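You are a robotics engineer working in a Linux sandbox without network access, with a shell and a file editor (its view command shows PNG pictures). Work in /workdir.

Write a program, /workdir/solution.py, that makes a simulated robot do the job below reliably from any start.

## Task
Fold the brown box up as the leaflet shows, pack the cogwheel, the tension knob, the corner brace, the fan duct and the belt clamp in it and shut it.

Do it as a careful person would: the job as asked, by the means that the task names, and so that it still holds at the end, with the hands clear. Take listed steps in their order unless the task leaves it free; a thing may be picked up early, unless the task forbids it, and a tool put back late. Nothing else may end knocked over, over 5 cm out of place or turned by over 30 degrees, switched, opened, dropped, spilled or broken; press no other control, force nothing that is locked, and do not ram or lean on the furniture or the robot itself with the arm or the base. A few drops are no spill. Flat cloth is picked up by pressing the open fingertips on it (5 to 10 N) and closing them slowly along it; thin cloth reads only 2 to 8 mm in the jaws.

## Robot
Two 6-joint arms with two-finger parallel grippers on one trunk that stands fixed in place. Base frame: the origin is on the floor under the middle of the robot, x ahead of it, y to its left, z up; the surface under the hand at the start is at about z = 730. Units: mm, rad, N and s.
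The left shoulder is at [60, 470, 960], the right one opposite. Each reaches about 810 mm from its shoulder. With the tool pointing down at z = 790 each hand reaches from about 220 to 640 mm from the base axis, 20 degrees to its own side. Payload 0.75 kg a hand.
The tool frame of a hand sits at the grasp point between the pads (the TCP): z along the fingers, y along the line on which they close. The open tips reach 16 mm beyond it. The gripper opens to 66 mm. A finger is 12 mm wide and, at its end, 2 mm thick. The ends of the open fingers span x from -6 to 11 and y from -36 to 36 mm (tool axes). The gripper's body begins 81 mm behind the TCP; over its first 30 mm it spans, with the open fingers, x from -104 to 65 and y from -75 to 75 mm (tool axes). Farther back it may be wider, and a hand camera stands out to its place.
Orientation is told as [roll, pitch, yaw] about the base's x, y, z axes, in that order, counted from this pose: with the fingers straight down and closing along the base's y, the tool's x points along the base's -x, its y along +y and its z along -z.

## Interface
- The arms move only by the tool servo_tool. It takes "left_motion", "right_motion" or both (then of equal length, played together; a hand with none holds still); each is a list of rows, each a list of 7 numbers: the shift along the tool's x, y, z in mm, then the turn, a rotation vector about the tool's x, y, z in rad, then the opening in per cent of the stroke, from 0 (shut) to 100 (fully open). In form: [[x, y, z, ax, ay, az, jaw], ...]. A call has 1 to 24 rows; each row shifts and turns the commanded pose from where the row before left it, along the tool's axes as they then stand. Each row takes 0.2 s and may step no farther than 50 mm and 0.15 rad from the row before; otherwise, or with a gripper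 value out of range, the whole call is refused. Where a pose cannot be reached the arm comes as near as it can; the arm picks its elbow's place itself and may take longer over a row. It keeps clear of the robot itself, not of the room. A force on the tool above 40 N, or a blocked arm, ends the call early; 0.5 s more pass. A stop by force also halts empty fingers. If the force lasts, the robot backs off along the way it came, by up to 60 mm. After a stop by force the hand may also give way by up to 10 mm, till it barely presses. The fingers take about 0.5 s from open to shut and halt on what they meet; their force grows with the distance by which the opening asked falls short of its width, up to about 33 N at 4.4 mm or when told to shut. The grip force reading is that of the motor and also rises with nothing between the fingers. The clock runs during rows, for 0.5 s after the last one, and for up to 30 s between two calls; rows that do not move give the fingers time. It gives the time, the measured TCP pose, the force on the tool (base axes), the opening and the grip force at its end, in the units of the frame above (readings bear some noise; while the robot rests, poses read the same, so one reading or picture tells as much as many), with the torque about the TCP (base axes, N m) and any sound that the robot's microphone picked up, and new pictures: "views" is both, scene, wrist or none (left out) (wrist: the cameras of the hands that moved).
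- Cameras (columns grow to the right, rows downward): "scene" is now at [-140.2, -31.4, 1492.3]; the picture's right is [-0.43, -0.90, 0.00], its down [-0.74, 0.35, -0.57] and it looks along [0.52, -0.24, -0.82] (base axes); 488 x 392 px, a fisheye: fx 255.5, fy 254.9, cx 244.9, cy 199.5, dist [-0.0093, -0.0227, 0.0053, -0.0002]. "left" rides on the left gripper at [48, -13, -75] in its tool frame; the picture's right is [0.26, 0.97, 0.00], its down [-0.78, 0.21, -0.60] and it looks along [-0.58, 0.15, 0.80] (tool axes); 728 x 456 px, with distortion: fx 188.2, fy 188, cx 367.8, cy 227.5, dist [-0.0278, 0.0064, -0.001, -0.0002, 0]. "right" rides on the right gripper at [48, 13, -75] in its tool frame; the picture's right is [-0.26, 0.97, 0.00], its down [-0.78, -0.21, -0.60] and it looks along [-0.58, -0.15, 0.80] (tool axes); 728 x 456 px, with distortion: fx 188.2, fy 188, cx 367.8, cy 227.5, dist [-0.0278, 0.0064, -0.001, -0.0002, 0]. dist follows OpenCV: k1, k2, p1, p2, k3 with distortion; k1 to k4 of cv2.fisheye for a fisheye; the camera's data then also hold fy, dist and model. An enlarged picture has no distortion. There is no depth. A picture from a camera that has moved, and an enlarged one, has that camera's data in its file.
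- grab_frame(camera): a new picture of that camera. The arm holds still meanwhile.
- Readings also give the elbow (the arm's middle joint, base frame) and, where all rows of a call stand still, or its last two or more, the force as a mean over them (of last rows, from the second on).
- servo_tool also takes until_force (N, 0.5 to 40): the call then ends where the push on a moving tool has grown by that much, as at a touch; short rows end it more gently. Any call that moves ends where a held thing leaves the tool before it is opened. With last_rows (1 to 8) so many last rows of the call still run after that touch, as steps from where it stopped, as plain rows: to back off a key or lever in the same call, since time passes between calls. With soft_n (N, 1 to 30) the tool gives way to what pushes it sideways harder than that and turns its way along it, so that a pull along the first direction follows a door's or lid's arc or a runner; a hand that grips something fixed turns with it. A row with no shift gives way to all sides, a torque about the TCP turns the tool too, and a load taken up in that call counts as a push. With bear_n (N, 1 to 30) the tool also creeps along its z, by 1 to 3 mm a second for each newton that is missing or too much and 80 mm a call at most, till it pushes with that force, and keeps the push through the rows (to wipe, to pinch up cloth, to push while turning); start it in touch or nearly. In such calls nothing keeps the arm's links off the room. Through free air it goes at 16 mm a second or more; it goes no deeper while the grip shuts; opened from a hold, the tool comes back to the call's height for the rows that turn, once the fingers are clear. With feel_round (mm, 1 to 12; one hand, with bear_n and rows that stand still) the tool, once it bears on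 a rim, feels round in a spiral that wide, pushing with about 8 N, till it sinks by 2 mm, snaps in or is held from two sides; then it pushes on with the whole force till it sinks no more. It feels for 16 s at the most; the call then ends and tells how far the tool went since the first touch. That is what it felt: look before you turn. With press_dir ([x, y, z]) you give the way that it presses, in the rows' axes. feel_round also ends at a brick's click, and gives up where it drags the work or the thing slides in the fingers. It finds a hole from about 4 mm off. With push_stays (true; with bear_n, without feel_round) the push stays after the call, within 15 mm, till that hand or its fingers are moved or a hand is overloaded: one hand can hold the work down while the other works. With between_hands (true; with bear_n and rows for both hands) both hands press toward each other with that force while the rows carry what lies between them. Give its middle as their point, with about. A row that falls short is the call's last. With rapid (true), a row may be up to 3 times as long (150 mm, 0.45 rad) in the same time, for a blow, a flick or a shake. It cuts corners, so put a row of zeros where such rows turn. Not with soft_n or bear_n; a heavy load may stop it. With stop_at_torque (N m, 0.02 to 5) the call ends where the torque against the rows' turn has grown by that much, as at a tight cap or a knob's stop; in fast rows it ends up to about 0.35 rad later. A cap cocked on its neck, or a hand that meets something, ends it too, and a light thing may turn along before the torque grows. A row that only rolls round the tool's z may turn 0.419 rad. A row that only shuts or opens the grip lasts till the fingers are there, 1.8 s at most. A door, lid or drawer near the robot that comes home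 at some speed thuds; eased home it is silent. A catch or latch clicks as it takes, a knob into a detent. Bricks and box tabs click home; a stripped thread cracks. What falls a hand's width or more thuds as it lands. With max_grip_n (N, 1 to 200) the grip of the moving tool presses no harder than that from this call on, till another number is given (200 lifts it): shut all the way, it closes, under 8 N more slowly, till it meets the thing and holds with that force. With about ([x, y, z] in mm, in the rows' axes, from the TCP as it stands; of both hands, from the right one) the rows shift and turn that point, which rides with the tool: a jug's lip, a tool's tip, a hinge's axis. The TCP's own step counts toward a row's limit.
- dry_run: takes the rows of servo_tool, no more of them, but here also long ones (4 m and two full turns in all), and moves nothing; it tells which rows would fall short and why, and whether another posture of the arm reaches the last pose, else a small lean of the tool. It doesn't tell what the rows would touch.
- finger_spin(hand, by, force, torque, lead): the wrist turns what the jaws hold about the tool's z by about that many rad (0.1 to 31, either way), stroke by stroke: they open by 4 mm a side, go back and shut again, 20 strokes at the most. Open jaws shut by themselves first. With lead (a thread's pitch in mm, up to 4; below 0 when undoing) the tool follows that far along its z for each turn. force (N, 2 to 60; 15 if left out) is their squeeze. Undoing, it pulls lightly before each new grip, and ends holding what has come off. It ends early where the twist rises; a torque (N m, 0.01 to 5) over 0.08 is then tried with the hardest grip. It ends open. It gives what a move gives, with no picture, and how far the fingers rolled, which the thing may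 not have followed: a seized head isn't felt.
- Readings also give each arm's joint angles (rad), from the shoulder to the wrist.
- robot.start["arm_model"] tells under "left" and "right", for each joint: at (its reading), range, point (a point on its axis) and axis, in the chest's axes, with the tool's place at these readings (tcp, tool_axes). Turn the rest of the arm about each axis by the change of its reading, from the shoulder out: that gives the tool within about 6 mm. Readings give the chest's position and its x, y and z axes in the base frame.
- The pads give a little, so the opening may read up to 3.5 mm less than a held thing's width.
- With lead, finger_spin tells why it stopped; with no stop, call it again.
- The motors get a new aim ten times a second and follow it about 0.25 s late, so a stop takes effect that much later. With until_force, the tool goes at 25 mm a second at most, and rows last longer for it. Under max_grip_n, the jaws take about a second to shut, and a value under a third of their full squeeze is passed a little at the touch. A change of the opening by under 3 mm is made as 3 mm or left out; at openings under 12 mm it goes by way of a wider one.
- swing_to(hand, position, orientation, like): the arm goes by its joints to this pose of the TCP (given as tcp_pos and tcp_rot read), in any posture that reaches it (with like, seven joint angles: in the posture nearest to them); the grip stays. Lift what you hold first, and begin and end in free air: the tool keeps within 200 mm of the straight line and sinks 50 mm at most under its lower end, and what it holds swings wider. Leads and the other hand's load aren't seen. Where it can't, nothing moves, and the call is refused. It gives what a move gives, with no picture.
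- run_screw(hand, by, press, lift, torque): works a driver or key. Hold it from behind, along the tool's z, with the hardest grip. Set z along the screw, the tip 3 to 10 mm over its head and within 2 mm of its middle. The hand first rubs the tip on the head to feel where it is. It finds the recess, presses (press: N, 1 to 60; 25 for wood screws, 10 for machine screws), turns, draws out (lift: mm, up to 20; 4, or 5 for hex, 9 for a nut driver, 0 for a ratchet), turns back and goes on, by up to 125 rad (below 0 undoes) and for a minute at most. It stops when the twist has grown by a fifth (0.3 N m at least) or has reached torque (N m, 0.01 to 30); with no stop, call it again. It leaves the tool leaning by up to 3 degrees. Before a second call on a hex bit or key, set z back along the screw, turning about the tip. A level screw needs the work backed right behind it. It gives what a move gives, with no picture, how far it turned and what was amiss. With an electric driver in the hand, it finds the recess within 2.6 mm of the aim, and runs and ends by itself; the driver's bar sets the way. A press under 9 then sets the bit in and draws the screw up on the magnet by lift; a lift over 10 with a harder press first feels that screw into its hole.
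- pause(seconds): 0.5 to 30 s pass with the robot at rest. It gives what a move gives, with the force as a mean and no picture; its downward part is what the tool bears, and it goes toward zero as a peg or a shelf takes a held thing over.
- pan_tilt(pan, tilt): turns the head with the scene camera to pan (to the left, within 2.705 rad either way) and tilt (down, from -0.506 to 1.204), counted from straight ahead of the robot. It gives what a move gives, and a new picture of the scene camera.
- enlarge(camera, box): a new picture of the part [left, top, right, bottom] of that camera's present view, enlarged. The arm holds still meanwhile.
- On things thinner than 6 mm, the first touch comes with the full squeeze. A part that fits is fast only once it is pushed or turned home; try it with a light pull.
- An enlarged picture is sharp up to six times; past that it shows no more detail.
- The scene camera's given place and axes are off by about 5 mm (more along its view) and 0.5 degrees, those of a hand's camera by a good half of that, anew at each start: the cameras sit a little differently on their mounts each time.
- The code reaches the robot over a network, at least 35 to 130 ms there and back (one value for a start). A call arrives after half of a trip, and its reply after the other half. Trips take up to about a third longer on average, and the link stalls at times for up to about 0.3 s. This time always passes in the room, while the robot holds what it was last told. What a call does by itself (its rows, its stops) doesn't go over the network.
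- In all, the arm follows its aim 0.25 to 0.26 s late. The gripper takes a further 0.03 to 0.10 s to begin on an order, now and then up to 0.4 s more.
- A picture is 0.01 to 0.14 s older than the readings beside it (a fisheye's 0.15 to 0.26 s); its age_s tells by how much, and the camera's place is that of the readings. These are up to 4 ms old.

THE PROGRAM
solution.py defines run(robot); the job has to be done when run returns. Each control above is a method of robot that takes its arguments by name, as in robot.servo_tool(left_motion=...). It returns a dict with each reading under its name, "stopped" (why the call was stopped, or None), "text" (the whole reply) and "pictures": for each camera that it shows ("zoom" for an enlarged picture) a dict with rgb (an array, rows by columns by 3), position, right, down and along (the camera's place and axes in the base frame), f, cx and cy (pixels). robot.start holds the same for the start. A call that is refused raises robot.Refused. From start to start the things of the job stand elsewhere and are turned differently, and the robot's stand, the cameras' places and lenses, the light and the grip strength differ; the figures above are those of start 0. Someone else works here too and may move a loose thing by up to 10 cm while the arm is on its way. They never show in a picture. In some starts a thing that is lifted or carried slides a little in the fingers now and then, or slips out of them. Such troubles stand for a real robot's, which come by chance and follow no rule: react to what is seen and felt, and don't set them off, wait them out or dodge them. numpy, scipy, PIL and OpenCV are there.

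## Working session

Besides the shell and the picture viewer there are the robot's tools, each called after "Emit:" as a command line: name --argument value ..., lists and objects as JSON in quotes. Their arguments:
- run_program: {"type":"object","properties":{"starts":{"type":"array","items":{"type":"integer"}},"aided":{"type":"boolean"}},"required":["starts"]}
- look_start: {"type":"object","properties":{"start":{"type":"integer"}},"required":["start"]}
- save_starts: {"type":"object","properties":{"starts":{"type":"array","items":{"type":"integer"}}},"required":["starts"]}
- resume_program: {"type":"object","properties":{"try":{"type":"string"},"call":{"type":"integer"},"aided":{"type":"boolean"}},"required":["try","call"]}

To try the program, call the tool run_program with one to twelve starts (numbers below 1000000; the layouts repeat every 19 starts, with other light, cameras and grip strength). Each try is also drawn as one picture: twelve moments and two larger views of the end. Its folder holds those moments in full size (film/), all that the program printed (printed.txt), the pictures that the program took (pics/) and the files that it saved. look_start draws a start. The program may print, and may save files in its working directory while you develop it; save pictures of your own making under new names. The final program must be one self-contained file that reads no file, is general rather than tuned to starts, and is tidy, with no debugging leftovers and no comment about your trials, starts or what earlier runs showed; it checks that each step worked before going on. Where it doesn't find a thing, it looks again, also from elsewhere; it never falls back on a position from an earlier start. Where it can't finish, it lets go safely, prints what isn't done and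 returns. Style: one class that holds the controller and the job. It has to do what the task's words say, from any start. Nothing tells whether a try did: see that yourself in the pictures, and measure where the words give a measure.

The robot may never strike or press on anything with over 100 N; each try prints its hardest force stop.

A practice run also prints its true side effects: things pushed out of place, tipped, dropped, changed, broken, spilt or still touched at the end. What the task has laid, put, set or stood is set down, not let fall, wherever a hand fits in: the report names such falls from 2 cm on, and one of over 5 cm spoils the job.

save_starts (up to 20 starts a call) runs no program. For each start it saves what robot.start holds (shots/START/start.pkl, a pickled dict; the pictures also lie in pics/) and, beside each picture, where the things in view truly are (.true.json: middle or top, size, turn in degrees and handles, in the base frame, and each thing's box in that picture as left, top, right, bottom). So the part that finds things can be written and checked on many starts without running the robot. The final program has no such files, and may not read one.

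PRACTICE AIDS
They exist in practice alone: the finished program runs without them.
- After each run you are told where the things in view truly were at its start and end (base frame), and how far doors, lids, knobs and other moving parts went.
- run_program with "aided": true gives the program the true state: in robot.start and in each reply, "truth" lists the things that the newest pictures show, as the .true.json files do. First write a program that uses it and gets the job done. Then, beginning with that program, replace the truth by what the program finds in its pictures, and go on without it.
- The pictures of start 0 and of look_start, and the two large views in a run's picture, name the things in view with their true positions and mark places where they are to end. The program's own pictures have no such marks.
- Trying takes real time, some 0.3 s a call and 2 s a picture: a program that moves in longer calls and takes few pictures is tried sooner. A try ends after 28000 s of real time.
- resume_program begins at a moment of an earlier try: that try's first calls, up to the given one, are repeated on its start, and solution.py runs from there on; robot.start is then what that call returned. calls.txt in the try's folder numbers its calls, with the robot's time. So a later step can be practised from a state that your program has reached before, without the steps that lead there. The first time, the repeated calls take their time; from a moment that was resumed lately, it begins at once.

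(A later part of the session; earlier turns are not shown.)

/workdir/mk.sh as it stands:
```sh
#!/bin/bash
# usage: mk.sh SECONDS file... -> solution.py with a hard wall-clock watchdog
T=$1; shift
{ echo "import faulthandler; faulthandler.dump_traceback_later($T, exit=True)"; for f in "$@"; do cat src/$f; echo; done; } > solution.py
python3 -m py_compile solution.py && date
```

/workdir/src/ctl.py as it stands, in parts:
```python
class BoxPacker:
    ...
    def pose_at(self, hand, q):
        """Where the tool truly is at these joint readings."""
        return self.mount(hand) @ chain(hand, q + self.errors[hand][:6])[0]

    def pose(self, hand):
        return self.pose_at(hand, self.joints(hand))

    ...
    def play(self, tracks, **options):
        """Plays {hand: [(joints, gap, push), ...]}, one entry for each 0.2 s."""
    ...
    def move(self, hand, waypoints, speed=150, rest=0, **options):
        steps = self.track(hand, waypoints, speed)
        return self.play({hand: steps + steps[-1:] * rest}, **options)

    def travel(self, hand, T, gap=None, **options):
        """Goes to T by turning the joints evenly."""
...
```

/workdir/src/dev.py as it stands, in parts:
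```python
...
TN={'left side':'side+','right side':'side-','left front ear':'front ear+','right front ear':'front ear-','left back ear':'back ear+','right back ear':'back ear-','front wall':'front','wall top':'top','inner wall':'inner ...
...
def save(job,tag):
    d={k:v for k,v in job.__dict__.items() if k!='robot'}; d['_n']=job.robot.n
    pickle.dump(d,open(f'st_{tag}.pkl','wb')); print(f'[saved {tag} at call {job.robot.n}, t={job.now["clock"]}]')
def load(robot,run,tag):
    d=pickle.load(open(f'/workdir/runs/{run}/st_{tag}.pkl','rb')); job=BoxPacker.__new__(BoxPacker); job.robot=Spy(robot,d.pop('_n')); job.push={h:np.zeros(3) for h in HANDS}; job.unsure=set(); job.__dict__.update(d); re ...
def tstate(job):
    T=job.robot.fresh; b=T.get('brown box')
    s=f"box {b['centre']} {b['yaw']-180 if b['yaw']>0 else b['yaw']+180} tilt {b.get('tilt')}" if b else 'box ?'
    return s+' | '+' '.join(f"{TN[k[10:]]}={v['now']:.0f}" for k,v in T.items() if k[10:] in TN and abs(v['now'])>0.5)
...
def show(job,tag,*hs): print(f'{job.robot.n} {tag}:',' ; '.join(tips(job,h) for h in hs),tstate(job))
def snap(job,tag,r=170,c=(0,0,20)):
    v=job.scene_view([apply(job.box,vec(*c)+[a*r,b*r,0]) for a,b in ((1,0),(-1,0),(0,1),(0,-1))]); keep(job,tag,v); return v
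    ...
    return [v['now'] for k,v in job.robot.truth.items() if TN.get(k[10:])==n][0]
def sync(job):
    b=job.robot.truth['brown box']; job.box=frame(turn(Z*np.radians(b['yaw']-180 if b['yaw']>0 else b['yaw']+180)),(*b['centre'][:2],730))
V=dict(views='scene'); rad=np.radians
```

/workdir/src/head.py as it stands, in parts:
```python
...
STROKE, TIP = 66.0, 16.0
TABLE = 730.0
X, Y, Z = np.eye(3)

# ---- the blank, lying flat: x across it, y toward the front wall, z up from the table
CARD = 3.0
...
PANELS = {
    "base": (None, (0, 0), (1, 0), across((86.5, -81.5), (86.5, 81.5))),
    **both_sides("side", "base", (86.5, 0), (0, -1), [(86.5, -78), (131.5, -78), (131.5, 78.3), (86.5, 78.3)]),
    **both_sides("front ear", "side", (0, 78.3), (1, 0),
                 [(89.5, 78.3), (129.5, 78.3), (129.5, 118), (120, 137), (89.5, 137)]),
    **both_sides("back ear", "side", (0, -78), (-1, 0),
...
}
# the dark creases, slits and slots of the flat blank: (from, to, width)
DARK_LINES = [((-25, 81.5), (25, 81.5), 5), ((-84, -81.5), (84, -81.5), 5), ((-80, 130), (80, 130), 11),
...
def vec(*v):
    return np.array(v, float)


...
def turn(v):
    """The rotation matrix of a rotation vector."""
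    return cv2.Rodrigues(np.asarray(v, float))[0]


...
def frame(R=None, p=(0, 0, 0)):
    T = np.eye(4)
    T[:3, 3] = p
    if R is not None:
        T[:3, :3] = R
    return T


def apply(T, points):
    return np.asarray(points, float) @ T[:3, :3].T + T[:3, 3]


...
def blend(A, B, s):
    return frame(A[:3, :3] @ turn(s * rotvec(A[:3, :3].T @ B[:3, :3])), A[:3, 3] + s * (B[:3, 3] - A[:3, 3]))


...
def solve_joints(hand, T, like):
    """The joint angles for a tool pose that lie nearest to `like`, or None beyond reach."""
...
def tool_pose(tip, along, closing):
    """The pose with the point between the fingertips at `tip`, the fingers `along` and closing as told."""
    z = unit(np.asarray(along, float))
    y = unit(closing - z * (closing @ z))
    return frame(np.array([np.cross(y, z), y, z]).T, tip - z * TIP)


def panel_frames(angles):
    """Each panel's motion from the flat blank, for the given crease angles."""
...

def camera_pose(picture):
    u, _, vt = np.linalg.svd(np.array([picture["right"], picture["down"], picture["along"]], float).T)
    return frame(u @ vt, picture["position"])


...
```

```bash
cd /workdir
cat > src/fold.py <<'E'

    # ---- folding

    def panel(self, name, **angles):
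        """Where a panel of the flat blank now is."""
        return self.box @ panel_frames({**self.angles, **angles})[name]

    def crease(self, name):
        """A frame at the middle of a flap's crease: x toward its free edge when flat, z up."""
        out = np.cross(Z, vec(*PANELS[name][2], 0))
        return self.box @ frame(np.array([out, np.cross(Z, out), Z]).T, (*FLAPS[name][0], 0))

    @staticmethod
    def astride(crease, outer, lean, gap, flip):
        """The pose with the fingers across a crease, the outer fingertip at (x, z), leaning inward."""
        closing = vec(np.cos(lean), 0, np.sin(lean))
        return crease @ tool_pose(vec(outer[0], 0, outer[1]) - closing * gap / 2, np.cross(Y, closing), closing * flip)

    def lever(self, name, flip):
        """Lifts a flat flap: one fingertip holds the blank down while the other raises the flap by its edge."""
        hand, length, start = "right", FLAPS[name][1], self.angle(name)
        crease = self.crease(name) @ frame(p=(-3, 0, 0))
        inner = vec(-min(60 - length, 20), CARD)
        reach = underside(length, start) - inner
        overlap = reach[1] + reach[0] * CARD / np.hypot(*reach)

        def at(angle, wider=0, up=0):
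            reach = underside(length, angle) - inner
            lean = np.arctan2(reach[1], reach[0]) - np.arcsin(overlap / np.hypot(*reach))
            gap = np.sqrt(reach @ reach - overlap ** 2) + wider
            return self.astride(crease, inner + gap * vec(np.cos(lean), np.sin(lean)) + (0, up), lean, gap, flip), gap

        T, gap = at(start)
        outside = [self.astride(crease, (inner[0] + gap + x, z), -0.1, gap, flip) for x, z in ((10, 60), (10, 6), (10, 0), (0, 0))]
        press, end = -20 * Z - 2 * crease[:3, 0], 54 * DEG
        self.travel(hand, outside[0], gap)
        self.move(hand, [(outside[1], gap)], rest=1)
        self.move(hand, [(outside[2], gap, -4 * Z), (outside[3], gap, -4 * Z - 2 * crease[:3, 0]), (T, gap, -20 * Z)], 25, rest=1)
        self.play({hand: [(self.aim[hand], 0, press)] * 3}, max_grip_n=10)
        self.move(hand, [(at(a)[0], 0, press) for a in np.linspace(start, end, 8)[1:]], 30)
        self.gap[hand] = gap = min(at(end, 8)[1], STROKE)
        self.move(hand, [(at(end, 4)[0], gap, press / 3), (at(end, 8, 4)[0], gap), (at(end, 8, 55)[0], gap)], 80, max_grip_n=200)

    def scoop(self, name, flip):
        """Closes the fingers on a raised flap and so sets it upright; tells how far from the crease the tips are."""
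        hand, length, start, crease = "right", FLAPS[name][1], self.angle(name), self.crease(name)
        depth = min(underside(length, start)[1] - 4.5, 16)

        def at(angle, before=0, beyond=0):
            edge = underside(length, angle)
            height = edge[1] - depth
            inner = (height - CARD / 2) / np.tan(angle) - CARD / 2 / np.sin(angle)
            gap = max(edge[0] - inner, CARD) + before + beyond
            return self.astride(crease, (max(edge[0], inner + CARD) + beyond, height), 0, gap, flip), gap

        T, gap = at(start, 9, 7)
        self.travel(hand, frame(p=(0, 0, 55)) @ T, gap)
        self.move(hand, [(T, gap)], 80, rest=1)
        self.move(hand, [(at(a)[0], max(at(a)[1] - 6, 0)) for a in np.linspace(start, np.pi / 2, 8)], 25, rest=2)
        return length - depth

    def overbend(self, name, flip, radius, peak, left):
        """Bends a pinched flap over to `peak`, holds it till it has set, and lets go at the angle `left`."""
        hand, crease = "right", self.crease(name)

        def at(angle):
            a = angle / DEG
            lean = np.interp(a, (0, 132, 140, 148, 160), (-90, 42, 38, 25, 10)) * DEG
            gap = np.interp(a, (132, 140, 148, 160), (CARD, 11, 20, 26))
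            push = -Z * np.interp(a, (128, 138), (0, 230 / radius))
            return self.astride(crease, underside(radius, angle), lean, gap, flip), gap * (a > 132), push

        steps = np.r_[np.arange(100 * DEG, peak - DEG, 8 * DEG), peak]
        self.move(hand, [at(a) for a in steps], 25, rest=2, **V); sh(self,hand,name,'peak')
        self.now = self.robot.pause(seconds=14)
        self.move(hand, [at(a) for a in steps[::-1]] + [at(left)], 40, **V); sh(self,hand,name,'back')
        T = at(left)[0]
        self.move(hand, [(T, 18), (T, 18), (T @ frame(p=(0, 0, -40)), 18)], 80)

    def angle(self, name):
        return self.angles.get(name, 0) + (self.angles.get("top", 0) if name == "inner" else 0)

    def ear_grip(self, name, angle, flip):
        _, (_, y), axis, _ = PANELS[name]
        k = 1 if name[-1] == "+" else -1
        return self.panel(name, **{name: angle}) @ tool_pose(vec(k * 116, y + axis[0] * 30, CARD / 2), -k * X, flip * Z)

    def turn_ear(self, name, flip, peak, left):
        """Pinches an ear from above, turns it in to `peak`, holds it till it has set and lets go."""
        hand, start = "right", self.angle(name)
        T, push = self.ear_grip(name, start, flip), -6 * Z
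        self.travel(hand, T @ frame(p=(0, 0, -45)), 26)
        self.move(hand, [(T, 26)], 80, rest=1)
        self.move(hand, [(T, 0), (T, 0), (T, 0), (T, 0, push)], 40, **V); show(self,'pinched',hand)
        self.move(hand, [(self.ear_grip(name, a, flip), 0, push) for a in np.linspace(start, peak, 9)[1:]], 50, rest=1, **V); show(self,'peak',hand)
        self.now = self.robot.pause(seconds=14)
        self.move(hand, [(self.ear_grip(name, a, flip), 0, push) for a in np.linspace(peak, left, 4)[1:]], 60)
        T = self.ear_grip(name, left, flip)
        self.move(hand, [(T, 0), (T, 18), (T, 18), (T @ frame(p=(0, 0, -40)), 18)], 80)
E
python3 - <<'E'
s=open('src/head.py').read()
s=s.replace("X, Y, Z = np.eye(3)\n","X, Y, Z = np.eye(3)\nDEG = np.pi / 180\n")
s=s.replace("# the dark creases, slits","""# the panels that are lifted from the table: the middle of the crease and the length to the free edge
FLAPS = {"side+": ((86.5, 0), 45), "side-": ((-86.5, 0), 45), "wing+": ((82, -215), 36.5),
         "wing-": ((-82, -215), 36.5), "flap": ((0, -279), 36), "inner": ((0, 130), 46)}
# the dark creases, slits""")
s=s.replace("def camera_pose(","""def underside(radius, angle):
    \"\"\"The point (x, z) on the outer face of a flap, this far from its crease.\"\"\"
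    return vec(radius * np.cos(angle) + CARD / 2 * np.sin(angle), CARD / 2 * (1 - np.cos(angle)) + radius * np.sin(angle))


def camera_pose(""")
open('src/head.py','w').write(s)
s=open('src/dev.py').read()
s=s[:s.index("def sync(job)")]+'''def sync(job):
    b=job.robot.truth['brown box']; job.box=frame(turn(Z*np.radians(b['yaw']-180 if b['yaw']>0 else b['yaw']+180)),(*b['centre'][:2],730))
    job.angles.update({TN[k[10:]]:v['now']*DEG for k,v in job.robot.truth.items() if k[10:] in TN})
V=dict(views='scene'); rad=np.radians
def look(job,tag=''):
    job.robot.grab_frame(camera='scene'); sync(job); print(job.robot.n,'=>',tag,tstate(job))
def sh(job,h,name,tag):
    b=job.robot.truth['brown box']; box=job.box; job.box=frame(turn(Z*np.radians(b['yaw']-180 if b['yaw']>0 else b['yaw']+180)),(*b['centre'][:2],730)); C=job.crease(name); job.box=box
    T=np.linalg.inv(C)@job.pose(h); w=job.now[h+'_width']/2
    i,o=sorted([apply(T,[0,k*w,TIP])[[0,2]] for k in (1,-1)],key=lambda p:p[0])
    print(f"  {job.robot.n} {tag} in {i} out {o} w {2*w:.1f} gf {job.now[h+'_grip_force']} F {C[:3,:3].T@np.array(job.now[h+'_wrist_force'])}",tstate(job))
def carry(job,h,goal):
    T=job.pose_at(h,job.aim[h]); G=np.linalg.inv(job.box)@T
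    job.move(h,[(blend(job.box,goal,s)@G,0) for s in np.linspace(0,1,5)[1:]],60,rest=1); job.box=goal
def place(x,y,t): return frame(turn(Z*t*DEG),(x,y,TABLE))
'''
open('src/dev.py','w').write(s)
E
cat > src/x9.py <<'E'
def run(robot):
    job=load(robot,'007_start18','cal'); h='right'
    for n,flip in (('side+',-1),('side-',1)):
        job.lever(n,flip); look(job,'lever')
        r=job.scoop(n,flip); print('r',r)
        if n=='side+': carry(job,h,place(385,-190,-10))
        job.overbend(n,flip,r,146*DEG,88*DEG); look(job,'set'); snap(job,n)
    save(job,'sides')
    np.set_printoptions(precision=2)
    for n in ('front ear+','front ear-','back ear+','back ear-'):
        for flip in (1,-1):
            print(n,flip,[solve_joints(h,job.ear_grip(n,a*DEG,flip),vec(0,0,0,0,1,0))[[2,5]] for a in (0,75,150)])
E
./mk.sh 500 head.py ctl.py see.py fold.py dev.py x9.py
```

```text
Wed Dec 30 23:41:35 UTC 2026
```

Emit:
resume_program --try "007_start18" --call 22 --aided true

```text
start 18: the program crashed; ended at 148 s after 34 calls; force stops 1, the hardest at 42 N; side effects: none; picture: runs/027_start18/film.png
truly, at the start (base frame, mm): brown box middle [404.0, -144.0, 731.0], turned 170.0 degrees; cogwheel middle [613.0, 172.0, 738.0], turned -156.0 degrees; brown box inside top [404.0, -146.0, 733.0], turned 170.0 degrees; tension knob middle [462.0, 131.0, 738.0], turned 95.0 degrees; corner brace middle [564.0, 105.0, 739.0], turned -170.0 degrees; fan duct middle [473.0, 245.0, 738.0], turned 7.0 degrees; belt clamp middle [398.0, 122.0, 738.0], turned 79.0 degrees; brown box right side middle [297.0, -125.0, 731.0], turned to -0.0 degrees (shut 90.0, open 0.0); top bearing middle [375.0, 360.0, 735.0], turned -90.0 degrees; bed spacer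 middle [440.0, 375.0, 738.0], turned -90.0 degrees; hand knob middle [315.0, 360.0, 739.0], turned -90.0 degrees; brown box right front ear middle [316.0, -20.0, 731.0], turned to -0.0 degrees (shut 90.0, open 0.0); brown box front wall middle [423.0, -42.0, 731.0], turned to -0.0 degrees (shut 90.0, open 0.0); brown box right back ear middle [278.0, -227.0, 731.0], turned to 0.0 degrees (shut 90.0, open 0.0); brown box wall top middle [427.0, -16.0, 731.0], turned to -0.0 degrees (shut 90.0, open 0.0); brown box back wall middle [386.0, -247.0, 731.0], turned to -0.0 degrees (shut 90.0, open 0.0)
truly, at the end (base frame, mm): brown box middle [387.0, -186.0, 732.0], turned 168.0 degrees; cogwheel middle [613.0, 172.0, 738.0], turned -156.0 degrees; brown box inside top [387.0, -188.0, 733.0], turned 168.0 degrees; tension knob middle [462.0, 131.0, 738.0], turned 95.0 degrees; corner brace middle [564.0, 105.0, 739.0], turned -170.0 degrees; fan duct middle [473.0, 245.0, 738.0], turned 7.0 degrees; belt clamp middle [398.0, 122.0, 738.0], turned 79.0 degrees; brown box right side middle [292.0, -166.0, 751.0], turned to 61.8 degrees (shut 90.0, open 0.0); brown box right back ear middle [271.0, -268.0, 751.0], turned to 0.3 degrees (shut 90.0, open 0.0); brown box right front ear middle [314.0, -62.0, 751.0], turned to 0.5 degrees (shut 90.0, open 0.0); brown box front wall middle [408.0, -84.0, 732.0], turned to 0.1 degrees (shut 90.0, open 0.0); brown box back wall middle [366.0, -288.0, 732.0], turned to 0.1 degrees (shut 90.0, open 0.0); brown box wall top middle [414.0, -59.0, 732.0], turned to 0.0 degrees (shut 90.0, open 0.0); brown box inner wall middle [419.0, -34.0, 732.0], turned to 0.0 degrees (shut 90.0, open 0.0); brown box left side middle [482.0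, -206.0, 751.0], turned to 60.9 degrees (shut 90.0, open 0.0); brown box right lid wing middle [248.0, -368.0, 732.0], turned to 0.3 degrees (shut 90.0, open 0.0)
truly, parts that move: brown box right side turns from 90 (shut) to 0 (open) degrees: -0 at the start, -0 to 95 on the way, 61.8 at the end; brown box right front ear turns from 90 (shut) to 0 (open) degrees: -0 at the start, -0 to 0.6 on the way, 0.5 at the end; brown box front wall turns from 90 (shut) to 0 (open) degrees: -0 at the start, -0 to 0.2 on the way, 0.1 at the end; brown box right back ear turns from 90 (shut) to 0 (open) degrees: 0 at the start, 0 to 0.3 on the way, 0.3 at the end; brown box wall top turns from 90 (shut) to 0 (open) degrees: -0 at the start, -0 to -0 on the way, 0 at the end; brown box back wall turns from 90 (shut) to 0 (open) degrees: -0 at the start, -0.6 to 1 on the way, 0.1 at the end; brown box lid flap turns from 90 (shut) to 0 (open) degrees: 0 at the start, 0 to 0 on the way, 0 at the end; brown box lid turns from 90 (shut) to 0 (open) degrees: -0 at the start, -0 to -0 on the way, -0 at the end
29 => lever box [396.0, -144.0, 732.0] -10.0 tilt 0 | side+=21
r 33.12538004812912
  34 peak in [-2.4  5.4] out [12.1 12.9] w 16.3 gf 0.3 F [-0.1 -1.4 -1.9] box [342.0, -184.0, 732.0] -9.0 tilt 0 | side+=94 side-=1
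  36 back in [-1.  34.2] out [ 1.6 34.1] w 2.6 gf 8.0 F [-10.8  -9.7   2.7] box [385.0, -185.0, 746.0] -10.0 tilt 7 | side+=80 back=-1 side-=1
38 => set box [375.0, -184.0, 732.0] -9.0 tilt 0 | side+=62
   !! 45 servo_tool stopped in row 2 (right hand): the force on the tool passed its limit at 42 N (the readings are from after the stop); the commanded pose is now the measured one
46 => lever box [378.0, -183.0, 732.0] -10.0 tilt 0 | side-=20 front ear-=1 side+=62
r 34.39265357111858
  51 peak in [-1.7  5.8] out [12.3 13.4] w 15.9 gf 1.0 F [-5.6 -6.  -4.2] box [415.0, -196.0, 731.0] -12.0 tilt 0 | side-=95 side+=61
  53 back in [-1.9 35.8] out [ 0.7 35.7] w 2.6 gf 8.3 F [ -5.3 -10.5  -4.9] box [376.0, -184.0, 746.0] -10.0 tilt 8 | side-=79 back=1 side+=61
55 => set box [387.0, -186.0, 732.0] -12.0 tilt 0 | side-=62 side+=61
[saved sides at call 56, t=148.0]
Traceback (most recent call last):
  File "solution.py", line 696, in run
    print(n,flip,[solve_joints(h,job.ear_grip(n,a*DEG,flip),vec(0,0,0,0,1,0))[[2,5]] for a in (0,75,150)])
                  ~~~~~~~~~~~~~~~~~~~~~~~~~~~~~~~~~~~~~~~~~~~~~~~~~~~~~~~~~~~^^^^^^^
TypeError: 'NoneType' object is not subscriptable
```

```bash
cd /workdir
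python3 - <<'E'
s=open('src/fold.py').read()
a=s.index("        self.gap[hand] = gap = min(at(end, 8)[1], STROKE)"); b=s.index("    def scoop")
s=s[:a]+'''        self.gap[hand] = gap = min(self.now[hand + "_width"] + 3, STROKE)
        T = self.pose_at(hand, self.aim[hand])
        self.move(hand, [(T @ frame(p=(0, 0, -6)), gap), (frame(p=(0, 0, 55)) @ T, gap)], 100, max_grip_n=200)

'''+s[b:]
a=s.index("    def overbend"); b=s.index("    def angle(")
s=s[:a]+'''    def tip_over(self, name, flip, radius, peak, hold):
        """Turns a pinched flap inward to `peak` and lets it go where it stays."""
        hand, crease = "right", self.crease(name)
        path = [(self.astride(crease, underside(radius, a), a - np.pi / 2, CARD, flip), 0)
                for a in np.linspace(np.pi / 2, peak, 6)]
        self.move(hand, path[1:], 50, rest=1 + 5 * hold, **V); sh(self,hand,name,'peak')
        T = path[0][0]
        self.move(hand, path[::-1] + [(T @ frame(p=(0, -10 * flip, 0)), 30), (T @ frame(p=(0, -10 * flip, -45)), 30)], 70)

    def press_over(self, name, flip, peak):
        """With one fingertip holding the blank down, the other presses a standing flap over to `peak` till it has set."""
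        hand, length, crease = "right", FLAPS[name][1], self.crease(name)
        inner, edge = vec(-0.8 * length, CARD), underside(length, self.angle(name))
        press = -22 * Z

        def at(lean, gap, up=0):
            return self.astride(crease, inner + gap * vec(np.cos(lean), np.sin(lean)) + (0, up), lean, gap, flip), gap

        def reaching(point):
            return np.arctan2(*(point - inner)[::-1]), np.linalg.norm(point - inner)

        wide = min(max(edge[0], 0) - inner[0] + 8, STROKE)
        path = [at(8 * DEG, wide), at(15 * DEG, wide - 10)] + [
            at(*reaching(underside(0.53 * length, a))) for a in np.linspace(95 * DEG, peak, 5)]
        self.travel(hand, *at(8 * DEG, wide, 60))
        self.move(hand, [at(8 * DEG, wide, 6)], 100, rest=1)
        self.move(hand, [(*path[0], press)], 25, rest=1, **V); sh(self,hand,name,'down')
        for T, gap in path[1:]: self.move(hand, [(T, gap - 1.5, press)], 20, **V); sh(self,hand,name,'go')
        self.now = self.robot.pause(seconds=14)
        self.move(hand, [(T, gap, press) for T, gap in path[-2::-1]], 30)
        self.move(hand, [path[0], at(8 * DEG, wide, 60)], 80)

'''+s[b:]
open('src/fold.py','w').write(s)
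E
cat > src/x9.py <<'E'
def run(robot):
    job=load(robot,'007_start18','cal'); h='right'
    for n,flip in (('side+',-1),('side-',1)):
        job.lever(n,flip); look(job,'lever')
        r=job.scoop(n,flip); print('r',r)
        if n=='side+': carry(job,h,place(385,-200,-10))
        job.tip_over(n,flip,r,130*DEG,0); look(job,'tipped'); snap(job,n)
        job.press_over(n,flip,146*DEG); look(job,'set'); snap(job,n)
    save(job,'sides')
    np.set_printoptions(precision=2)
    for n in ('front ear+','front ear-','back ear+','back ear-'):
        for flip in (1,-1):
            print(n,flip,[q if q is None else q[[2,5]] for q in [solve_joints(h,job.ear_grip(n,a*DEG,flip),vec(0,0,0,0,1,0)) for a in (0,75,150)]])
E
./mk.sh 500 head.py ctl.py see.py fold.py dev.py x9.py
```

```text
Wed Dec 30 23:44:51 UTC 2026
```

Emit:
resume_program --try "007_start18" --call 22 --aided true

```text
start 18: the program ran to its end; ended at 164 s after 59 calls; force stops 1, the hardest at 47 N; side effects: none; picture: runs/028_start18/film.png
truly, at the start (base frame, mm): brown box middle [404.0, -144.0, 731.0], turned 170.0 degrees; cogwheel middle [613.0, 172.0, 738.0], turned -156.0 degrees; brown box inside top [404.0, -146.0, 733.0], turned 170.0 degrees; tension knob middle [462.0, 131.0, 738.0], turned 95.0 degrees; corner brace middle [564.0, 105.0, 739.0], turned -170.0 degrees; fan duct middle [473.0, 245.0, 738.0], turned 7.0 degrees; belt clamp middle [398.0, 122.0, 738.0], turned 79.0 degrees; brown box right side middle [297.0, -125.0, 731.0], turned to -0.0 degrees (shut 90.0, open 0.0); top bearing middle [375.0, 360.0, 735.0], turned -90.0 degrees; bed spacer middle [440.0, 375.0, 738.0], turned -90.0 degrees; hand knob middle [315.0, 360.0, 739.0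], turned -90.0 degrees; brown box right front ear middle [316.0, -20.0, 731.0], turned to -0.0 degrees (shut 90.0, open 0.0); brown box front wall middle [423.0, -42.0, 731.0], turned to -0.0 degrees (shut 90.0, open 0.0); brown box right back ear middle [278.0, -227.0, 731.0], turned to 0.0 degrees (shut 90.0, open 0.0); brown box wall top middle [427.0, -16.0, 731.0], turned to -0.0 degrees (shut 90.0, open 0.0); brown box back wall middle [386.0, -247.0, 731.0], turned to -0.0 degrees (shut 90.0, open 0.0)
truly, at the end (base frame, mm): brown box middle [357.0, -197.0, 732.0], turned 176.0 degrees; cogwheel middle [613.0, 172.0, 738.0], turned -156.0 degrees; brown box inside top [357.0, -199.0, 733.0], turned 176.0 degrees; tension knob middle [462.0, 131.0, 738.0], turned 95.0 degrees; corner brace middle [564.0, 105.0, 739.0], turned -170.0 degrees; fan duct middle [473.0, 245.0, 738.0], turned 7.0 degrees; belt clamp middle [398.0, 122.0, 738.0], turned 79.0 degrees; brown box right side middle [248.0, -189.0, 732.0], turned to 0.7 degrees (shut 90.0, open 0.0); brown box right back ear middle [241.0, -293.0, 732.0], turned to 0.3 degrees (shut 90.0, open 0.0); brown box right front ear middle [256.0, -83.0, 732.0], turned to 0.3 degrees (shut 90.0, open 0.0); brown box back wall middle [349.0, -301.0, 732.0], turned to -0.0 degrees (shut 90.0, open 0.0); brown box front wall middle [364.0, -93.0, 732.0], turned to 0.1 degrees (shut 90.0, open 0.0); brown box wall top middle [366.0, -68.0, 732.0], turned to -0.0 degrees (shut 90.0, open 0.0); brown box left side middle [449.0, -204.0, 753.0], turned to 73.7 degrees (shut 90.0, open 0.0); brown box inner wall middle [368.0, -42.0, 732.0], turned to -0.0 degrees (shut 90.0, open 0.0); brown box left back ear middle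 [442.0, -308.0, 753.0], turned to -0.7 degrees (shut 90.0, open 0.0)
truly, parts that move: brown box right side turns from 90 (shut) to 0 (open) degrees: -0 at the start, -0 to 0.8 on the way, 0.7 at the end; brown box right front ear turns from 90 (shut) to 0 (open) degrees: -0 at the start, -0 to 0.3 on the way, 0.3 at the end; brown box front wall turns from 90 (shut) to 0 (open) degrees: -0 at the start, -0 to 0.2 on the way, 0.1 at the end; brown box right back ear turns from 90 (shut) to 0 (open) degrees: 0 at the start, 0 to 0.4 on the way, 0.3 at the end; brown box wall top turns from 90 (shut) to 0 (open) degrees: -0 at the start, -0 to -0 on the way, -0 at the end; brown box back wall turns from 90 (shut) to 0 (open) degrees: -0 at the start, -0 to 0.1 on the way, -0 at the end; brown box lid flap turns from 90 (shut) to 0 (open) degrees: 0 at the start, 0 to 0 on the way, 0 at the end; brown box lid turns from 90 (shut) to 0 (open) degrees: -0 at the start, -0 to -0 on the way, -0 at the end
hand out of reach, approached as far as the arm can: row 2 (row 2: the arm would meet the robot's body; short by 7.0 mm and 0.0 rad)"]
   :: 62 ["right hand out of reach, approached as far as the arm can: row 1 (row 1: the arm would meet the robot's body; short by 11.0 mm and 0.017 rad)"]
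r 48.950123016904556
  63 peak in [-29.   32.1] out [-29.   32.1] w 0.0 gf 18.1 F [9.6 6.8 3.1] box [350.0, -200.0, 732.0] -4.0 tilt 0 | side-=1 side+=74 back ear+=-1
65 => tipped box [350.0, -200.0, 732.0] -4.0 tilt 0 | side-=1 side+=74 back ear+=-1
  70 down in [-36.2   3.8] out [28.3 12.7] w 65.1 gf 0.0 F [-2.  -2.1 24.7] box [350.0, -200.0, 731.0] -4.0 tilt 0 | side-=1 side+=74 back ear+=-1
  71 go in [-36.    4.3] out [16.  17.2] w 53.6 gf 0.1 F [ 7.7  6.6 22.4] box [349.0, -200.0, 731.0] -4.0 tilt 0 | side-=1 side+=74 back ear+=-1
  72 go in [-35.5   4.4] out [-2.1 24.3] w 38.9 gf 0.0 F [14.  10.5 29. ] box [349.0, -200.0, 731.0] -4.0 tilt 0 | side-=1 side+=74 back ear+=-1
  73 go in [-35.7   4.5] out [-9.8 22.2] w 31.4 gf 0.1 F [ 8.9  5.5 27.2] box [349.0, -200.0, 731.0] -4.0 tilt 0 | side-=1 side+=74 back ear+=-1
  74 go in [-35.4   4.3] out [-10.7  22.6] w 30.7 gf 0.1 F [15.9 11.8 32.9] box [349.0, -200.0, 731.0] -4.0 tilt 0 | side-=1 side+=74 back ear+=-1
  75 go in [-35.8   4.1] out [-19.4  16.7] w 20.7 gf 0.0 F [16.  11.8 30.6] box [348.0, -200.0, 731.0] -4.0 tilt 0 | side-=1 side+=74 back ear+=-1
  76 go in [-35.6   4.4] out [-20.3  16. ] w 19.2 gf 0.0 F [ 2.1  2.7 32.7] box [349.0, -200.0, 731.0] -4.0 tilt 0 | side-=1 side+=74 back ear+=-1
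   !! 78 servo_tool stopped in row 3 (right hand): the force on the tool passed its limit at 47 N (the readings are from after the stop); the commanded pose is now the measured one
80 => set box [357.0, -197.0, 732.0] -4.0 tilt 0 | side-=1 side+=74 back ear+=-1
[saved sides at call 81, t=163.8]
front ear+ 1 [array([ 0.65, -0.84]), array([ 1.02, -2.18]), array([1.12, 2.72])]
front ear+ -1 [array([0.65, 2.3 ]), array([1.02, 0.96]), array([ 1.12, -0.42])]
front ear- 1 [array([ 1.59, -1.92]), array([ 1.76, -0.57]), array([1.86, 0.86])]
front ear- -1 [array([1.59, 1.22]), array([1.76, 2.58]), array([ 1.86, -2.28])]
back ear+ 1 [array([ 1.56, -1.23]), array([1.64, 0.13]), array([1.49, 1.5 ])]
back ear+ -1 [array([1.56, 1.91]), array([ 1.64, -3.01]), array([ 1.49, -1.65])]
back ear- 1 [array([ 2.31, -1.22]), array([ 2.34, -2.63]), array([2.21, 2.25])]
back ear- -1 [array([2.31, 1.93]), array([2.34, 0.51]), array([ 2.21, -0.9 ])]
```

```bash
cd /workdir; ./pr | head -14
```

```text
29 => lever box [396.0, -143.0, 732.0] -10.0 tilt 0 | side+=21
r 32.977128428600906
  34 peak in [-20.3  27.2] out [-18.6  28.6] w 2.2 gf 23.1 F [1.8 4.2 2.4] box [383.0, -196.0, 732.0] -10.0 tilt 0 | side+=128 side-=1
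36 => tipped box [373.0, -197.0, 732.0] -8.0 tilt 0 | side+=66 side-=1
  40 down in [-38.7   4.1] out [24.4 12.4] w 63.6 gf 0.0 F [ 8.3  6.  25.3] box [373.0, -197.0, 731.0] -8.0 tilt 0 | side+=66 side-=1
  41 go in [-38.5   4. ] out [12.4 17. ] w 52.5 gf 0.0 F [ 3.9  4.8 29.9] box [373.0, -197.0, 731.0] -8.0 tilt 0 | side+=82 side-=1
  42 go in [-38.3   4.5] out [-3.2 26.4] w 41.4 gf 0.1 F [-7.1 -2.8 35.3] box [373.0, -197.0, 731.0] -8.0 tilt 0 | side+=109 side-=1
  43 go in [-36.8   5. ] out [-8.  25.1] w 35.1 gf 0.1 F [-5.  -6.9 30.1] box [373.0, -197.0, 731.0] -8.0 tilt 0 | side+=118 side-=1
  44 go in [-36.4   4.4] out [-12.5  22.5] w 30.0 gf 0.1 F [-1.1 -6.3 28.8] box [373.0, -197.0, 731.0] -8.0 tilt 0 | side+=126 side-=1
  45 go in [-32.9   5. ] out [-14.6  19.4] w 23.3 gf 0.0 F [ 6.4 -3.2 21.1] box [373.0, -197.0, 731.0] -8.0 tilt 0 | side+=134 back ear+=-1 front ear+=-1 side-=1
  46 go in [-17.3   4.6] out [-4.4 14.5] w 16.3 gf 0.1 F [ 4.5 -1.8 22. ] box [357.0, -200.0, 731.0] -4.0 tilt 0 | side+=121 back ear+=-1 front ear+=-1 side-=1
50 => set box [350.0, -200.0, 732.0] -4.0 tilt 0 | side+=74 back ear+=-1 front ear+=-1 side-=1
   :: 53 ["right hand out of reach, approached as far as the arm can: row 1 (row 1: the arm would meet the robot's body; short by 24.0 mm and 0.017 rad)"]
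   :: 54 ["right hand out of reach, approached as far as the arm can: row 1 (row 1: the arm would meet the robot's body; short by 13.0 mm and 0.017 rad)"]
```

```bash
cd /workdir; cat > src/x9.py <<'E'
def run(robot):
    job=load(robot,'007_start18','cal'); h='right'; n='side+'; flip=-1
    job.lever(n,flip); look(job,'lever')
    r=job.scoop(n,flip); carry(job,h,place(395,-200,-10)); job.r=r; save(job,'pinched')
    C=job.crease(n)
    def at(a,t,push=0): return job.astride(C,underside(r,a*DEG),t*DEG,CARD,flip),0,-Z*push
    job.move(h,[at(a,a-90) for a in (100,110,120,130,135)],50,rest=1,**V); sh(job,h,n,'135')
    job.move(h,[at(135,45,10)],50,rest=1,**V); sh(job,h,n,'push')
    job.play({h:[(job.aim[h],0,job.push[h])]*3},max_grip_n=8,**V); sh(job,h,n,'light')
    for a,t,p in ((140,45,14),(145,44,14),(150,42,14),(155,40,14),(160,38,14)):
        job.move(h,[at(a,t,p)],30,rest=1,**V); sh(job,h,n,a)
    job.now=job.robot.pause(seconds=14)
    job.move(h,[at(145,44,10),at(135,45)],40,**V); sh(job,h,n,'135')
    job.move(h,[at(a,a-90) for a in (120,105,92)],50,max_grip_n=200,**V); sh(job,h,n,'92')
    T=job.pose_at(h,job.aim[h]); job.move(h,[(T,20),(T@frame(p=(0,0,-40)),20)]); look(job)
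E
./mk.sh 500 head.py ctl.py see.py fold.py dev.py x9.py
```

```text
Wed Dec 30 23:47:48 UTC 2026
```

Emit:
resume_program --try "007_start18" --call 22 --aided true

```text
start 18: the program ran to its end; ended at 109 s after 24 calls; force stops 0; side effects: none; picture: runs/029_start18/film.png
truly, at the start (base frame, mm): brown box middle [404.0, -144.0, 731.0], turned 170.0 degrees; cogwheel middle [613.0, 172.0, 738.0], turned -156.0 degrees; brown box inside top [404.0, -146.0, 733.0], turned 170.0 degrees; tension knob middle [462.0, 131.0, 738.0], turned 95.0 degrees; corner brace middle [564.0, 105.0, 739.0], turned -170.0 degrees; fan duct middle [473.0, 245.0, 738.0], turned 7.0 degrees; belt clamp middle [398.0, 122.0, 738.0], turned 79.0 degrees; brown box right side middle [297.0, -125.0, 731.0], turned to -0.0 degrees (shut 90.0, open 0.0); top bearing middle [375.0, 360.0, 735.0], turned -90.0 degrees; bed spacer middle [440.0, 375.0, 738.0], turned -90.0 degrees; hand knob middle [315.0, 360.0, 739.0], turned -90.0 degrees; brown box right front ear middle [316.0, -20.0, 731.0], turned to -0.0 degrees (shut 90.0, open 0.0); brown box front wall middle [423.0, -42.0, 731.0], turned to -0.0 degrees (shut 90.0, open 0.0); brown box right back ear middle [278.0, -227.0, 731.0], turned to 0.0 degrees (shut 90.0, open 0.0); brown box wall top middle [427.0, -16.0, 731.0], turned to -0.0 degrees (shut 90.0, open 0.0); brown box back wall middle [386.0, -247.0, 731.0], turned to -0.0 degrees (shut 90.0, open 0.0)
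truly, at the end (base frame, mm): brown box middle [394.0, -200.0, 732.0], turned 170.0 degrees; cogwheel middle [613.0, 172.0, 738.0], turned -156.0 degrees; brown box inside top [394.0, -201.0, 733.0], turned 170.0 degrees; tension knob middle [462.0, 131.0, 738.0], turned 95.0 degrees; corner brace middle [564.0, 105.0, 739.0], turned -170.0 degrees; fan duct middle [473.0, 245.0, 738.0], turned 7.0 degrees; belt clamp middle [398.0, 122.0, 738.0], turned 79.0 degrees; brown box left side middle [480.0, -215.0, 754.0], turned to 88.1 degrees (shut 90.0, open 0.0); brown box left front ear middle [505.0, -112.0, 754.0], turned to -12.4 degrees (shut 90.0, open 0.0); brown box left back ear middle [467.0, -318.0, 754.0], turned to -12.7 degrees (shut 90.0, open 0.0); brown box front wall middle [413.0, -97.0, 732.0], turned to 1.1 degrees (shut 90.0, open 0.0); brown box back wall middle [375.0, -302.0, 732.0], turned to -0.3 degrees (shut 90.0, open 0.0); brown box wall top middle [418.0, -71.0, 732.0], turned to 0.1 degrees (shut 90.0, open 0.0); brown box inner wall middle [422.0, -46.0, 733.0], turned to 0.0 degrees (shut 90.0, open 0.0); brown box right side middle [287.0, -180.0, 732.0], turned to 0.9 degrees (shut 90.0, open 0.0); box leaflet middle [692.0, -150.0, 863.0], turned -88.0 degrees
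truly, parts that move: brown box right side turns from 90 (shut) to 0 (open) degrees: -0 at the start, -0 to 0.9 on the way, 0.9 at the end; brown box right front ear turns from 90 (shut) to 0 (open) degrees: -0 at the start, -0 to -0 on the way, -0 at the end; brown box front wall turns from 90 (shut) to 0 (open) degrees: -0 at the start, -0 to 1.3 on the way, 1.1 at the end; brown box right back ear turns from 90 (shut) to 0 (open) degrees: 0 at the start, 0 to 0.4 on the way, 0.4 at the end; brown box wall top turns from 90 (shut) to 0 (open) degrees: -0 at the start, -0 to 0.1 on the way, 0.1 at the end; brown box back wall turns from 90 (shut) to 0 (open) degrees: -0 at the start, -1.2 to 0.2 on the way, -0.3 at the end; brown box lid flap turns from 90 (shut) to 0 (open) degrees: 0 at the start, 0 to 0 on the way, 0 at the end; brown box lid turns from 90 (shut) to 0 (open) degrees: -0 at the start, -0 to -0 on the way, -0 at the end
29 => lever box [396.0, -143.0, 732.0] -10.0 tilt 0 | side+=21
[saved pinched at call 33, t=77.8]
  34 135 in [-22.2  25. ] out [-20.6  26.6] w 2.2 gf 23.1 F [2.6 2.7 3.5] box [392.0, -197.0, 732.0] -10.0 tilt 0 | side+=133 side-=1
  35 push in [-22.3  23.9] out [-21.   25.2] w 1.9 gf 23.0 F [0.3 2.5 9.5] box [391.0, -197.0, 731.0] -10.0 tilt 0 | side+=135 side-=1
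  36 light in [-22.8  23.8] out [-20.9  25.6] w 2.6 gf 7.4 F [-0.3  2.   9. ] box [392.0, -197.0, 731.0] -10.0 tilt 0 | side+=135 back ear+=-1 front ear+=-1 side-=1
  37 140 in [-23.8  22. ] out [-22.   23.9] w 2.6 gf 8.0 F [ 1.9  1.7 12. ] box [392.0, -197.0, 731.0] -10.0 tilt 0 | side+=137 back ear+=-2 front ear+=-2 side-=1
  38 145 in [-25.   20.9] out [-22.8  23. ] w 3.0 gf 9.4 F [ 2.2  0.2 12.6] box [392.0, -197.0, 731.0] -10.0 tilt 0 | side+=139 back ear+=-5 front ear+=-5 side-=1
  39 150 in [-27.2  18.8] out [-24.1  21.6] w 4.1 gf 8.5 F [ 2.5 -0.9 12.7] box [391.0, -197.0, 731.0] -10.0 tilt 0 | side+=142 back ear+=-12 front ear+=-12 side-=1
  40 155 in [-27.   18.2] out [-23.4  21.3] w 4.8 gf 7.1 F [ 2.6  0.4 17.2] box [391.0, -197.0, 731.0] -10.0 tilt 0 | side+=144 back ear+=-17 front ear+=-17 side-=1
  41 160 in [-28.7  16.5] out [-24.3  19.9] w 5.5 gf 9.1 F [-2.2 -5.5 20.1] box [391.0, -197.0, 731.0] -10.0 tilt 0 | side+=146 back ear+=-20 front ear+=-20 side-=1
  43 135 in [-20.   26.9] out [-17.9  29. ] w 3.0 gf 6.7 F [-1.1 -0.5 -4.8] box [392.0, -196.0, 733.0] -11.0 tilt 1 | side+=130 back ear+=-13 front ear+=-12 side-=1
  44 92 in [-1.8 35. ] out [ 0.1 35.1] w 1.9 gf 22.6 F [-10.2  -8.4   1.9] box [394.0, -200.0, 734.0] -10.0 tilt 1 | side+=92 back ear+=-13 front ear+=-12 front=1 back=-1 side-=1
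46 =>  box [394.0, -200.0, 732.0] -10.0 tilt 0 | side+=88 front ear+=-12 back ear+=-13 front=1 side-=1
```

```bash
cd /workdir
python3 - <<'E'
s=open('src/fold.py').read()
a=s.index("    def tip_over"); b=s.index("    def angle(")
s=s[:a]+'''    def tip_over(self, name, flip, radius, peak, left):
        """Bends a pinched flap over to `peak`, holds it till it has set, and lets go at the angle `left`."""
        hand, crease, steep = "right", self.crease(name), 133 * DEG

        def at(angle, push=0):
            lean = min(angle, steep) - np.pi / 2
            gap = CARD + 10 * np.tan(angle - np.pi / 2 - lean)
            return self.astride(crease, underside(radius, angle), lean, gap, flip), 0, -push * Z

        def reached():
            x, _, z = apply(np.linalg.inv(crease) @ self.pose(hand), (0, flip * self.now[hand + "_width"] / 2, TIP))
            return np.arctan2(z - CARD / 2, x) + np.arcsin(CARD / 2 / radius)

        self.move(hand, [at(a) for a in np.linspace(np.pi / 2, min(peak, steep), 5)[1:]], 50, rest=1)
        if peak > steep:
            self.move(hand, [at(steep, 10)])
            push = 14
            for _ in range(4):
                self.move(hand, [at(peak, push)], 20, rest=2, max_grip_n=8, **V); sh(self,hand,name,f'peak {reached()/DEG:.0f} push {push:.0f}')
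                missing = (peak - reached()) / DEG
                if missing < 1.5 or push >= 28:
                    break
                push = min(push + 2 + 0.8 * missing, 28)
        self.now = self.robot.pause(seconds=14)
        top = reached()
        self.move(hand, [at(a) for a in np.linspace(min(peak, steep), left, 4)], 50, max_grip_n=200)
        T = at(left)[0]
        self.move(hand, [(T, 18), (T, 18), (T @ frame(p=(0, 0, -40)), 18)], 80)
        return top

'''+s[b:]
open('src/fold.py','w').write(s)
E
cat > src/x9.py <<'E'
def run(robot):
    job=load(robot,'029_start18','pinched'); h='right'
    job.tip_over('side+',-1,job.r,145*DEG,88*DEG); look(job,'set')
    n='side-'; job.lever(n,1); look(job,'lever'); snap(job,'lever')
    r=job.scoop(n,1); carry(job,h,place(380,-200,-10)); job.tip_over(n,1,r,145*DEG,88*DEG); look(job,'set'); snap(job,'sides')
    save(job,'sides')
    for n,flip in (('front ear+',-1),('front ear-',1),('back ear+',1),('back ear-',-1)):
        job.turn_ear(n,flip,152*DEG,92*DEG); look(job,n)
    snap(job,'ears'); save(job,'ears')
E
./mk.sh 500 head.py ctl.py see.py fold.py dev.py x9.py
```

```text
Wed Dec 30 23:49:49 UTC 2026
```

Emit:
resume_program --try "029_start18" --call 33 --aided true

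```text
start 18: the program crashed; ended at 192 s after 42 calls; force stops 1, the hardest at 41 N; side effects: spares box right front ear is still touched; picture: runs/030_start18/film.png
truly, at the start (base frame, mm): brown box middle [404.0, -144.0, 731.0], turned 170.0 degrees; cogwheel middle [613.0, 172.0, 738.0], turned -156.0 degrees; brown box inside top [404.0, -146.0, 733.0], turned 170.0 degrees; tension knob middle [462.0, 131.0, 738.0], turned 95.0 degrees; corner brace middle [564.0, 105.0, 739.0], turned -170.0 degrees; fan duct middle [473.0, 245.0, 738.0], turned 7.0 degrees; belt clamp middle [398.0, 122.0, 738.0], turned 79.0 degrees; brown box right side middle [297.0, -125.0, 731.0], turned to -0.0 degrees (shut 90.0, open 0.0); top bearing middle [375.0, 360.0, 735.0], turned -90.0 degrees; bed spacer middle [440.0, 375.0, 738.0], turned -90.0 degrees; hand knob middle [315.0, 360.0, 739.0], turned -90.0 degrees; brown box right front ear middle [316.0, -20.0, 731.0], turned to -0.0 degrees (shut 90.0, open 0.0); brown box front wall middle [423.0, -42.0, 731.0], turned to -0.0 degrees (shut 90.0, open 0.0); brown box right back ear middle [278.0, -227.0, 731.0], turned to 0.0 degrees (shut 90.0, open 0.0); brown box wall top middle [427.0, -16.0, 731.0], turned to -0.0 degrees (shut 90.0, open 0.0); brown box back wall middle [386.0, -247.0, 731.0], turned to -0.0 degrees (shut 90.0, open 0.0)
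truly, at the end (base frame, mm): brown box middle [380.0, -203.0, 732.0], turned 170.0 degrees; cogwheel middle [613.0, 172.0, 738.0], turned -156.0 degrees; brown box inside top [380.0, -205.0, 733.0], turned 170.0 degrees; tension knob middle [462.0, 131.0, 738.0], turned 95.0 degrees; corner brace middle [564.0, 105.0, 739.0], turned -170.0 degrees; fan duct middle [473.0, 245.0, 738.0], turned 7.0 degrees; belt clamp middle [398.0, 122.0, 738.0], turned 79.0 degrees; brown box right front ear middle [310.0, -83.0, 754.0], turned to -3.3 degrees (shut 90.0, open 0.0); brown box front wall middle [398.0, -101.0, 732.0], turned to 0.3 degrees (shut 90.0, open 0.0); brown box wall top middle [402.0, -75.0, 732.0], turned to -0.0 degrees (shut 90.0, open 0.0); brown box right side middle [293.0, -188.0, 754.0], turned to 85.0 degrees (shut 90.0, open 0.0); brown box inner wall middle [407.0, -50.0, 732.0], turned to -0.0 degrees (shut 90.0, open 0.0); brown box left front ear middle [452.0, -137.0, 755.0], turned to 89.9 degrees (shut 90.0, open 0.0); brown box left side middle [466.0, -219.0, 754.0], turned to 87.2 degrees (shut 90.0, open 0.0); brown box right back ear middle [273.0, -290.0, 754.0], turned to -3.8 degrees (shut 90.0, open 0.0); brown box back wall middle [362.0, -306.0, 732.0], turned to -0.1 degrees (shut 90.0, open 0.0)
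truly, parts that move: brown box right side turns from 90 (shut) to 0 (open) degrees: -0 at the start, -0 to 143.5 on the way, 85 at the end; brown box right front ear turns from 90 (shut) to 0 (open) degrees: -0 at the start, -15.8 to 0.7 on the way, -3.3 at the end; brown box front wall turns from 90 (shut) to 0 (open) degrees: -0 at the start, -0 to 0.8 on the way, 0.3 at the end; brown box right back ear turns from 90 (shut) to 0 (open) degrees: 0 at the start, -16.3 to 0.2 on the way, -3.8 at the end; brown box wall top turns from 90 (shut) to 0 (open) degrees: -0 at the start, -0 to -0 on the way, -0 at the end; brown box back wall turns from 90 (shut) to 0 (open) degrees: -0 at the start, -0.6 to 0.4 on the way, -0.1 at the end; brown box lid flap turns from 90 (shut) to 0 (open) degrees: 0 at the start, 0 to 0 on the way, 0 at the end; brown box lid turns from 90 (shut) to 0 (open) degrees: -0 at the start, -0 to -0 on the way, -0 at the end
25.9  18.8] out [-22.8  21.6] w 4.1 gf 8.4 F [ 4.1  0.6 15.3] box [391.0, -198.0, 731.0] -10.0 tilt 0 | side+=142 back ear+=-10 front ear+=-10 side-=1
41 => set box [393.0, -201.0, 732.0] -10.0 tilt 0 | side+=87 back ear+=-12 front ear+=-11 front=1 side-=1
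   !! 47 servo_tool stopped in row 1 (right hand): the force on the tool passed its limit at 41 N (the readings are from after the stop); the commanded pose is now the measured one
48 => lever box [396.0, -201.0, 731.0] -10.0 tilt 0 | side-=20 front ear-=1 front=1 side+=87 back ear+=-12
  57 peak 144 push 14 in [-25.9  20.6] out [-23.1  23.1] w 3.7 gf 7.5 F [ 9.3  6.9 17.2] box [384.0, -201.0, 731.0] -10.0 tilt 0 | side-=140 back ear-=-7 front ear-=-7 side+=87 back ear+=-12
61 => set box [380.0, -201.0, 732.0] -11.0 tilt 0 | side-=86 back ear-=-4 front ear-=-3 side+=87 back ear+=-12
[saved sides at call 62, t=150.1]
66 pinched: r tips [ 93.7 108.6  29.9] [ 91.9 108.9  30. ] w 1.9 gf 23.2 F [-0.8 -0.6  6.5] box [379.0, -201.0, 732.0] -10.0 tilt 0 | front ear+=-12 side+=87 front ear-=-3 back ear+=-12 side-=85
68 peak: r tips [70.5 51.7 30.5] [72.2 50.8 30.4] w 1.9 gf 22.8 F [-0.5  1.1  4. ] box [379.0, -202.0, 732.0] -10.0 tilt 0 | front ear+=150 side+=88 back ear+=-12 side-=85 front ear-=-3
72 => front ear+ box [380.0, -203.0, 732.0] -10.0 tilt 0 | front ear+=90 side+=87 front ear-=-3 side-=85 back ear+=-12
75 pinched: r tips [-89.7 108.6  30.7] [-91.6 108.5  30.6] w 1.9 gf 22.4 F [2.6 7.3 7.6] box [380.0, -203.0, 732.0] -10.0 tilt 0 | front ear-=-3 side-=85 front ear+=90 side+=87 back ear-=-4
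Traceback (most recent call last):
  File "solution.py", line 705, in run
    job.turn_ear(n,flip,152*DEG,92*DEG); look(job,n)
    ~~~~~~~~~~~~^^^^^^^^^^^^^^^^^^^^^^^
  File "solution.py", line 634, in turn_ear
    self.move(hand, [(self.ear_grip(name, a, flip), 0, push) for a in np.linspace(start, peak, 9)[1:]], 50, rest=1, **V); show(self,'peak',hand)
    ~~~~~~~~~^^^^^^^^^^^^^^^^^^^^^^^^^^^^^^^^^^^^^^^^^^^^^^^^^^^^^^^^^^^^^^^^^^^^^^^^^^^^^^^^^^^^^^^^^^^^^^^^^^^^^^^^^^^
  File "solution.py", line 330, in move
    steps = self.track(hand, waypoints, speed)
  File "solution.py", line 324, in track
    raise Unfinished(f"the {hand} arm does not reach")
<run_path>.Unfinished: the right arm does not reach
```

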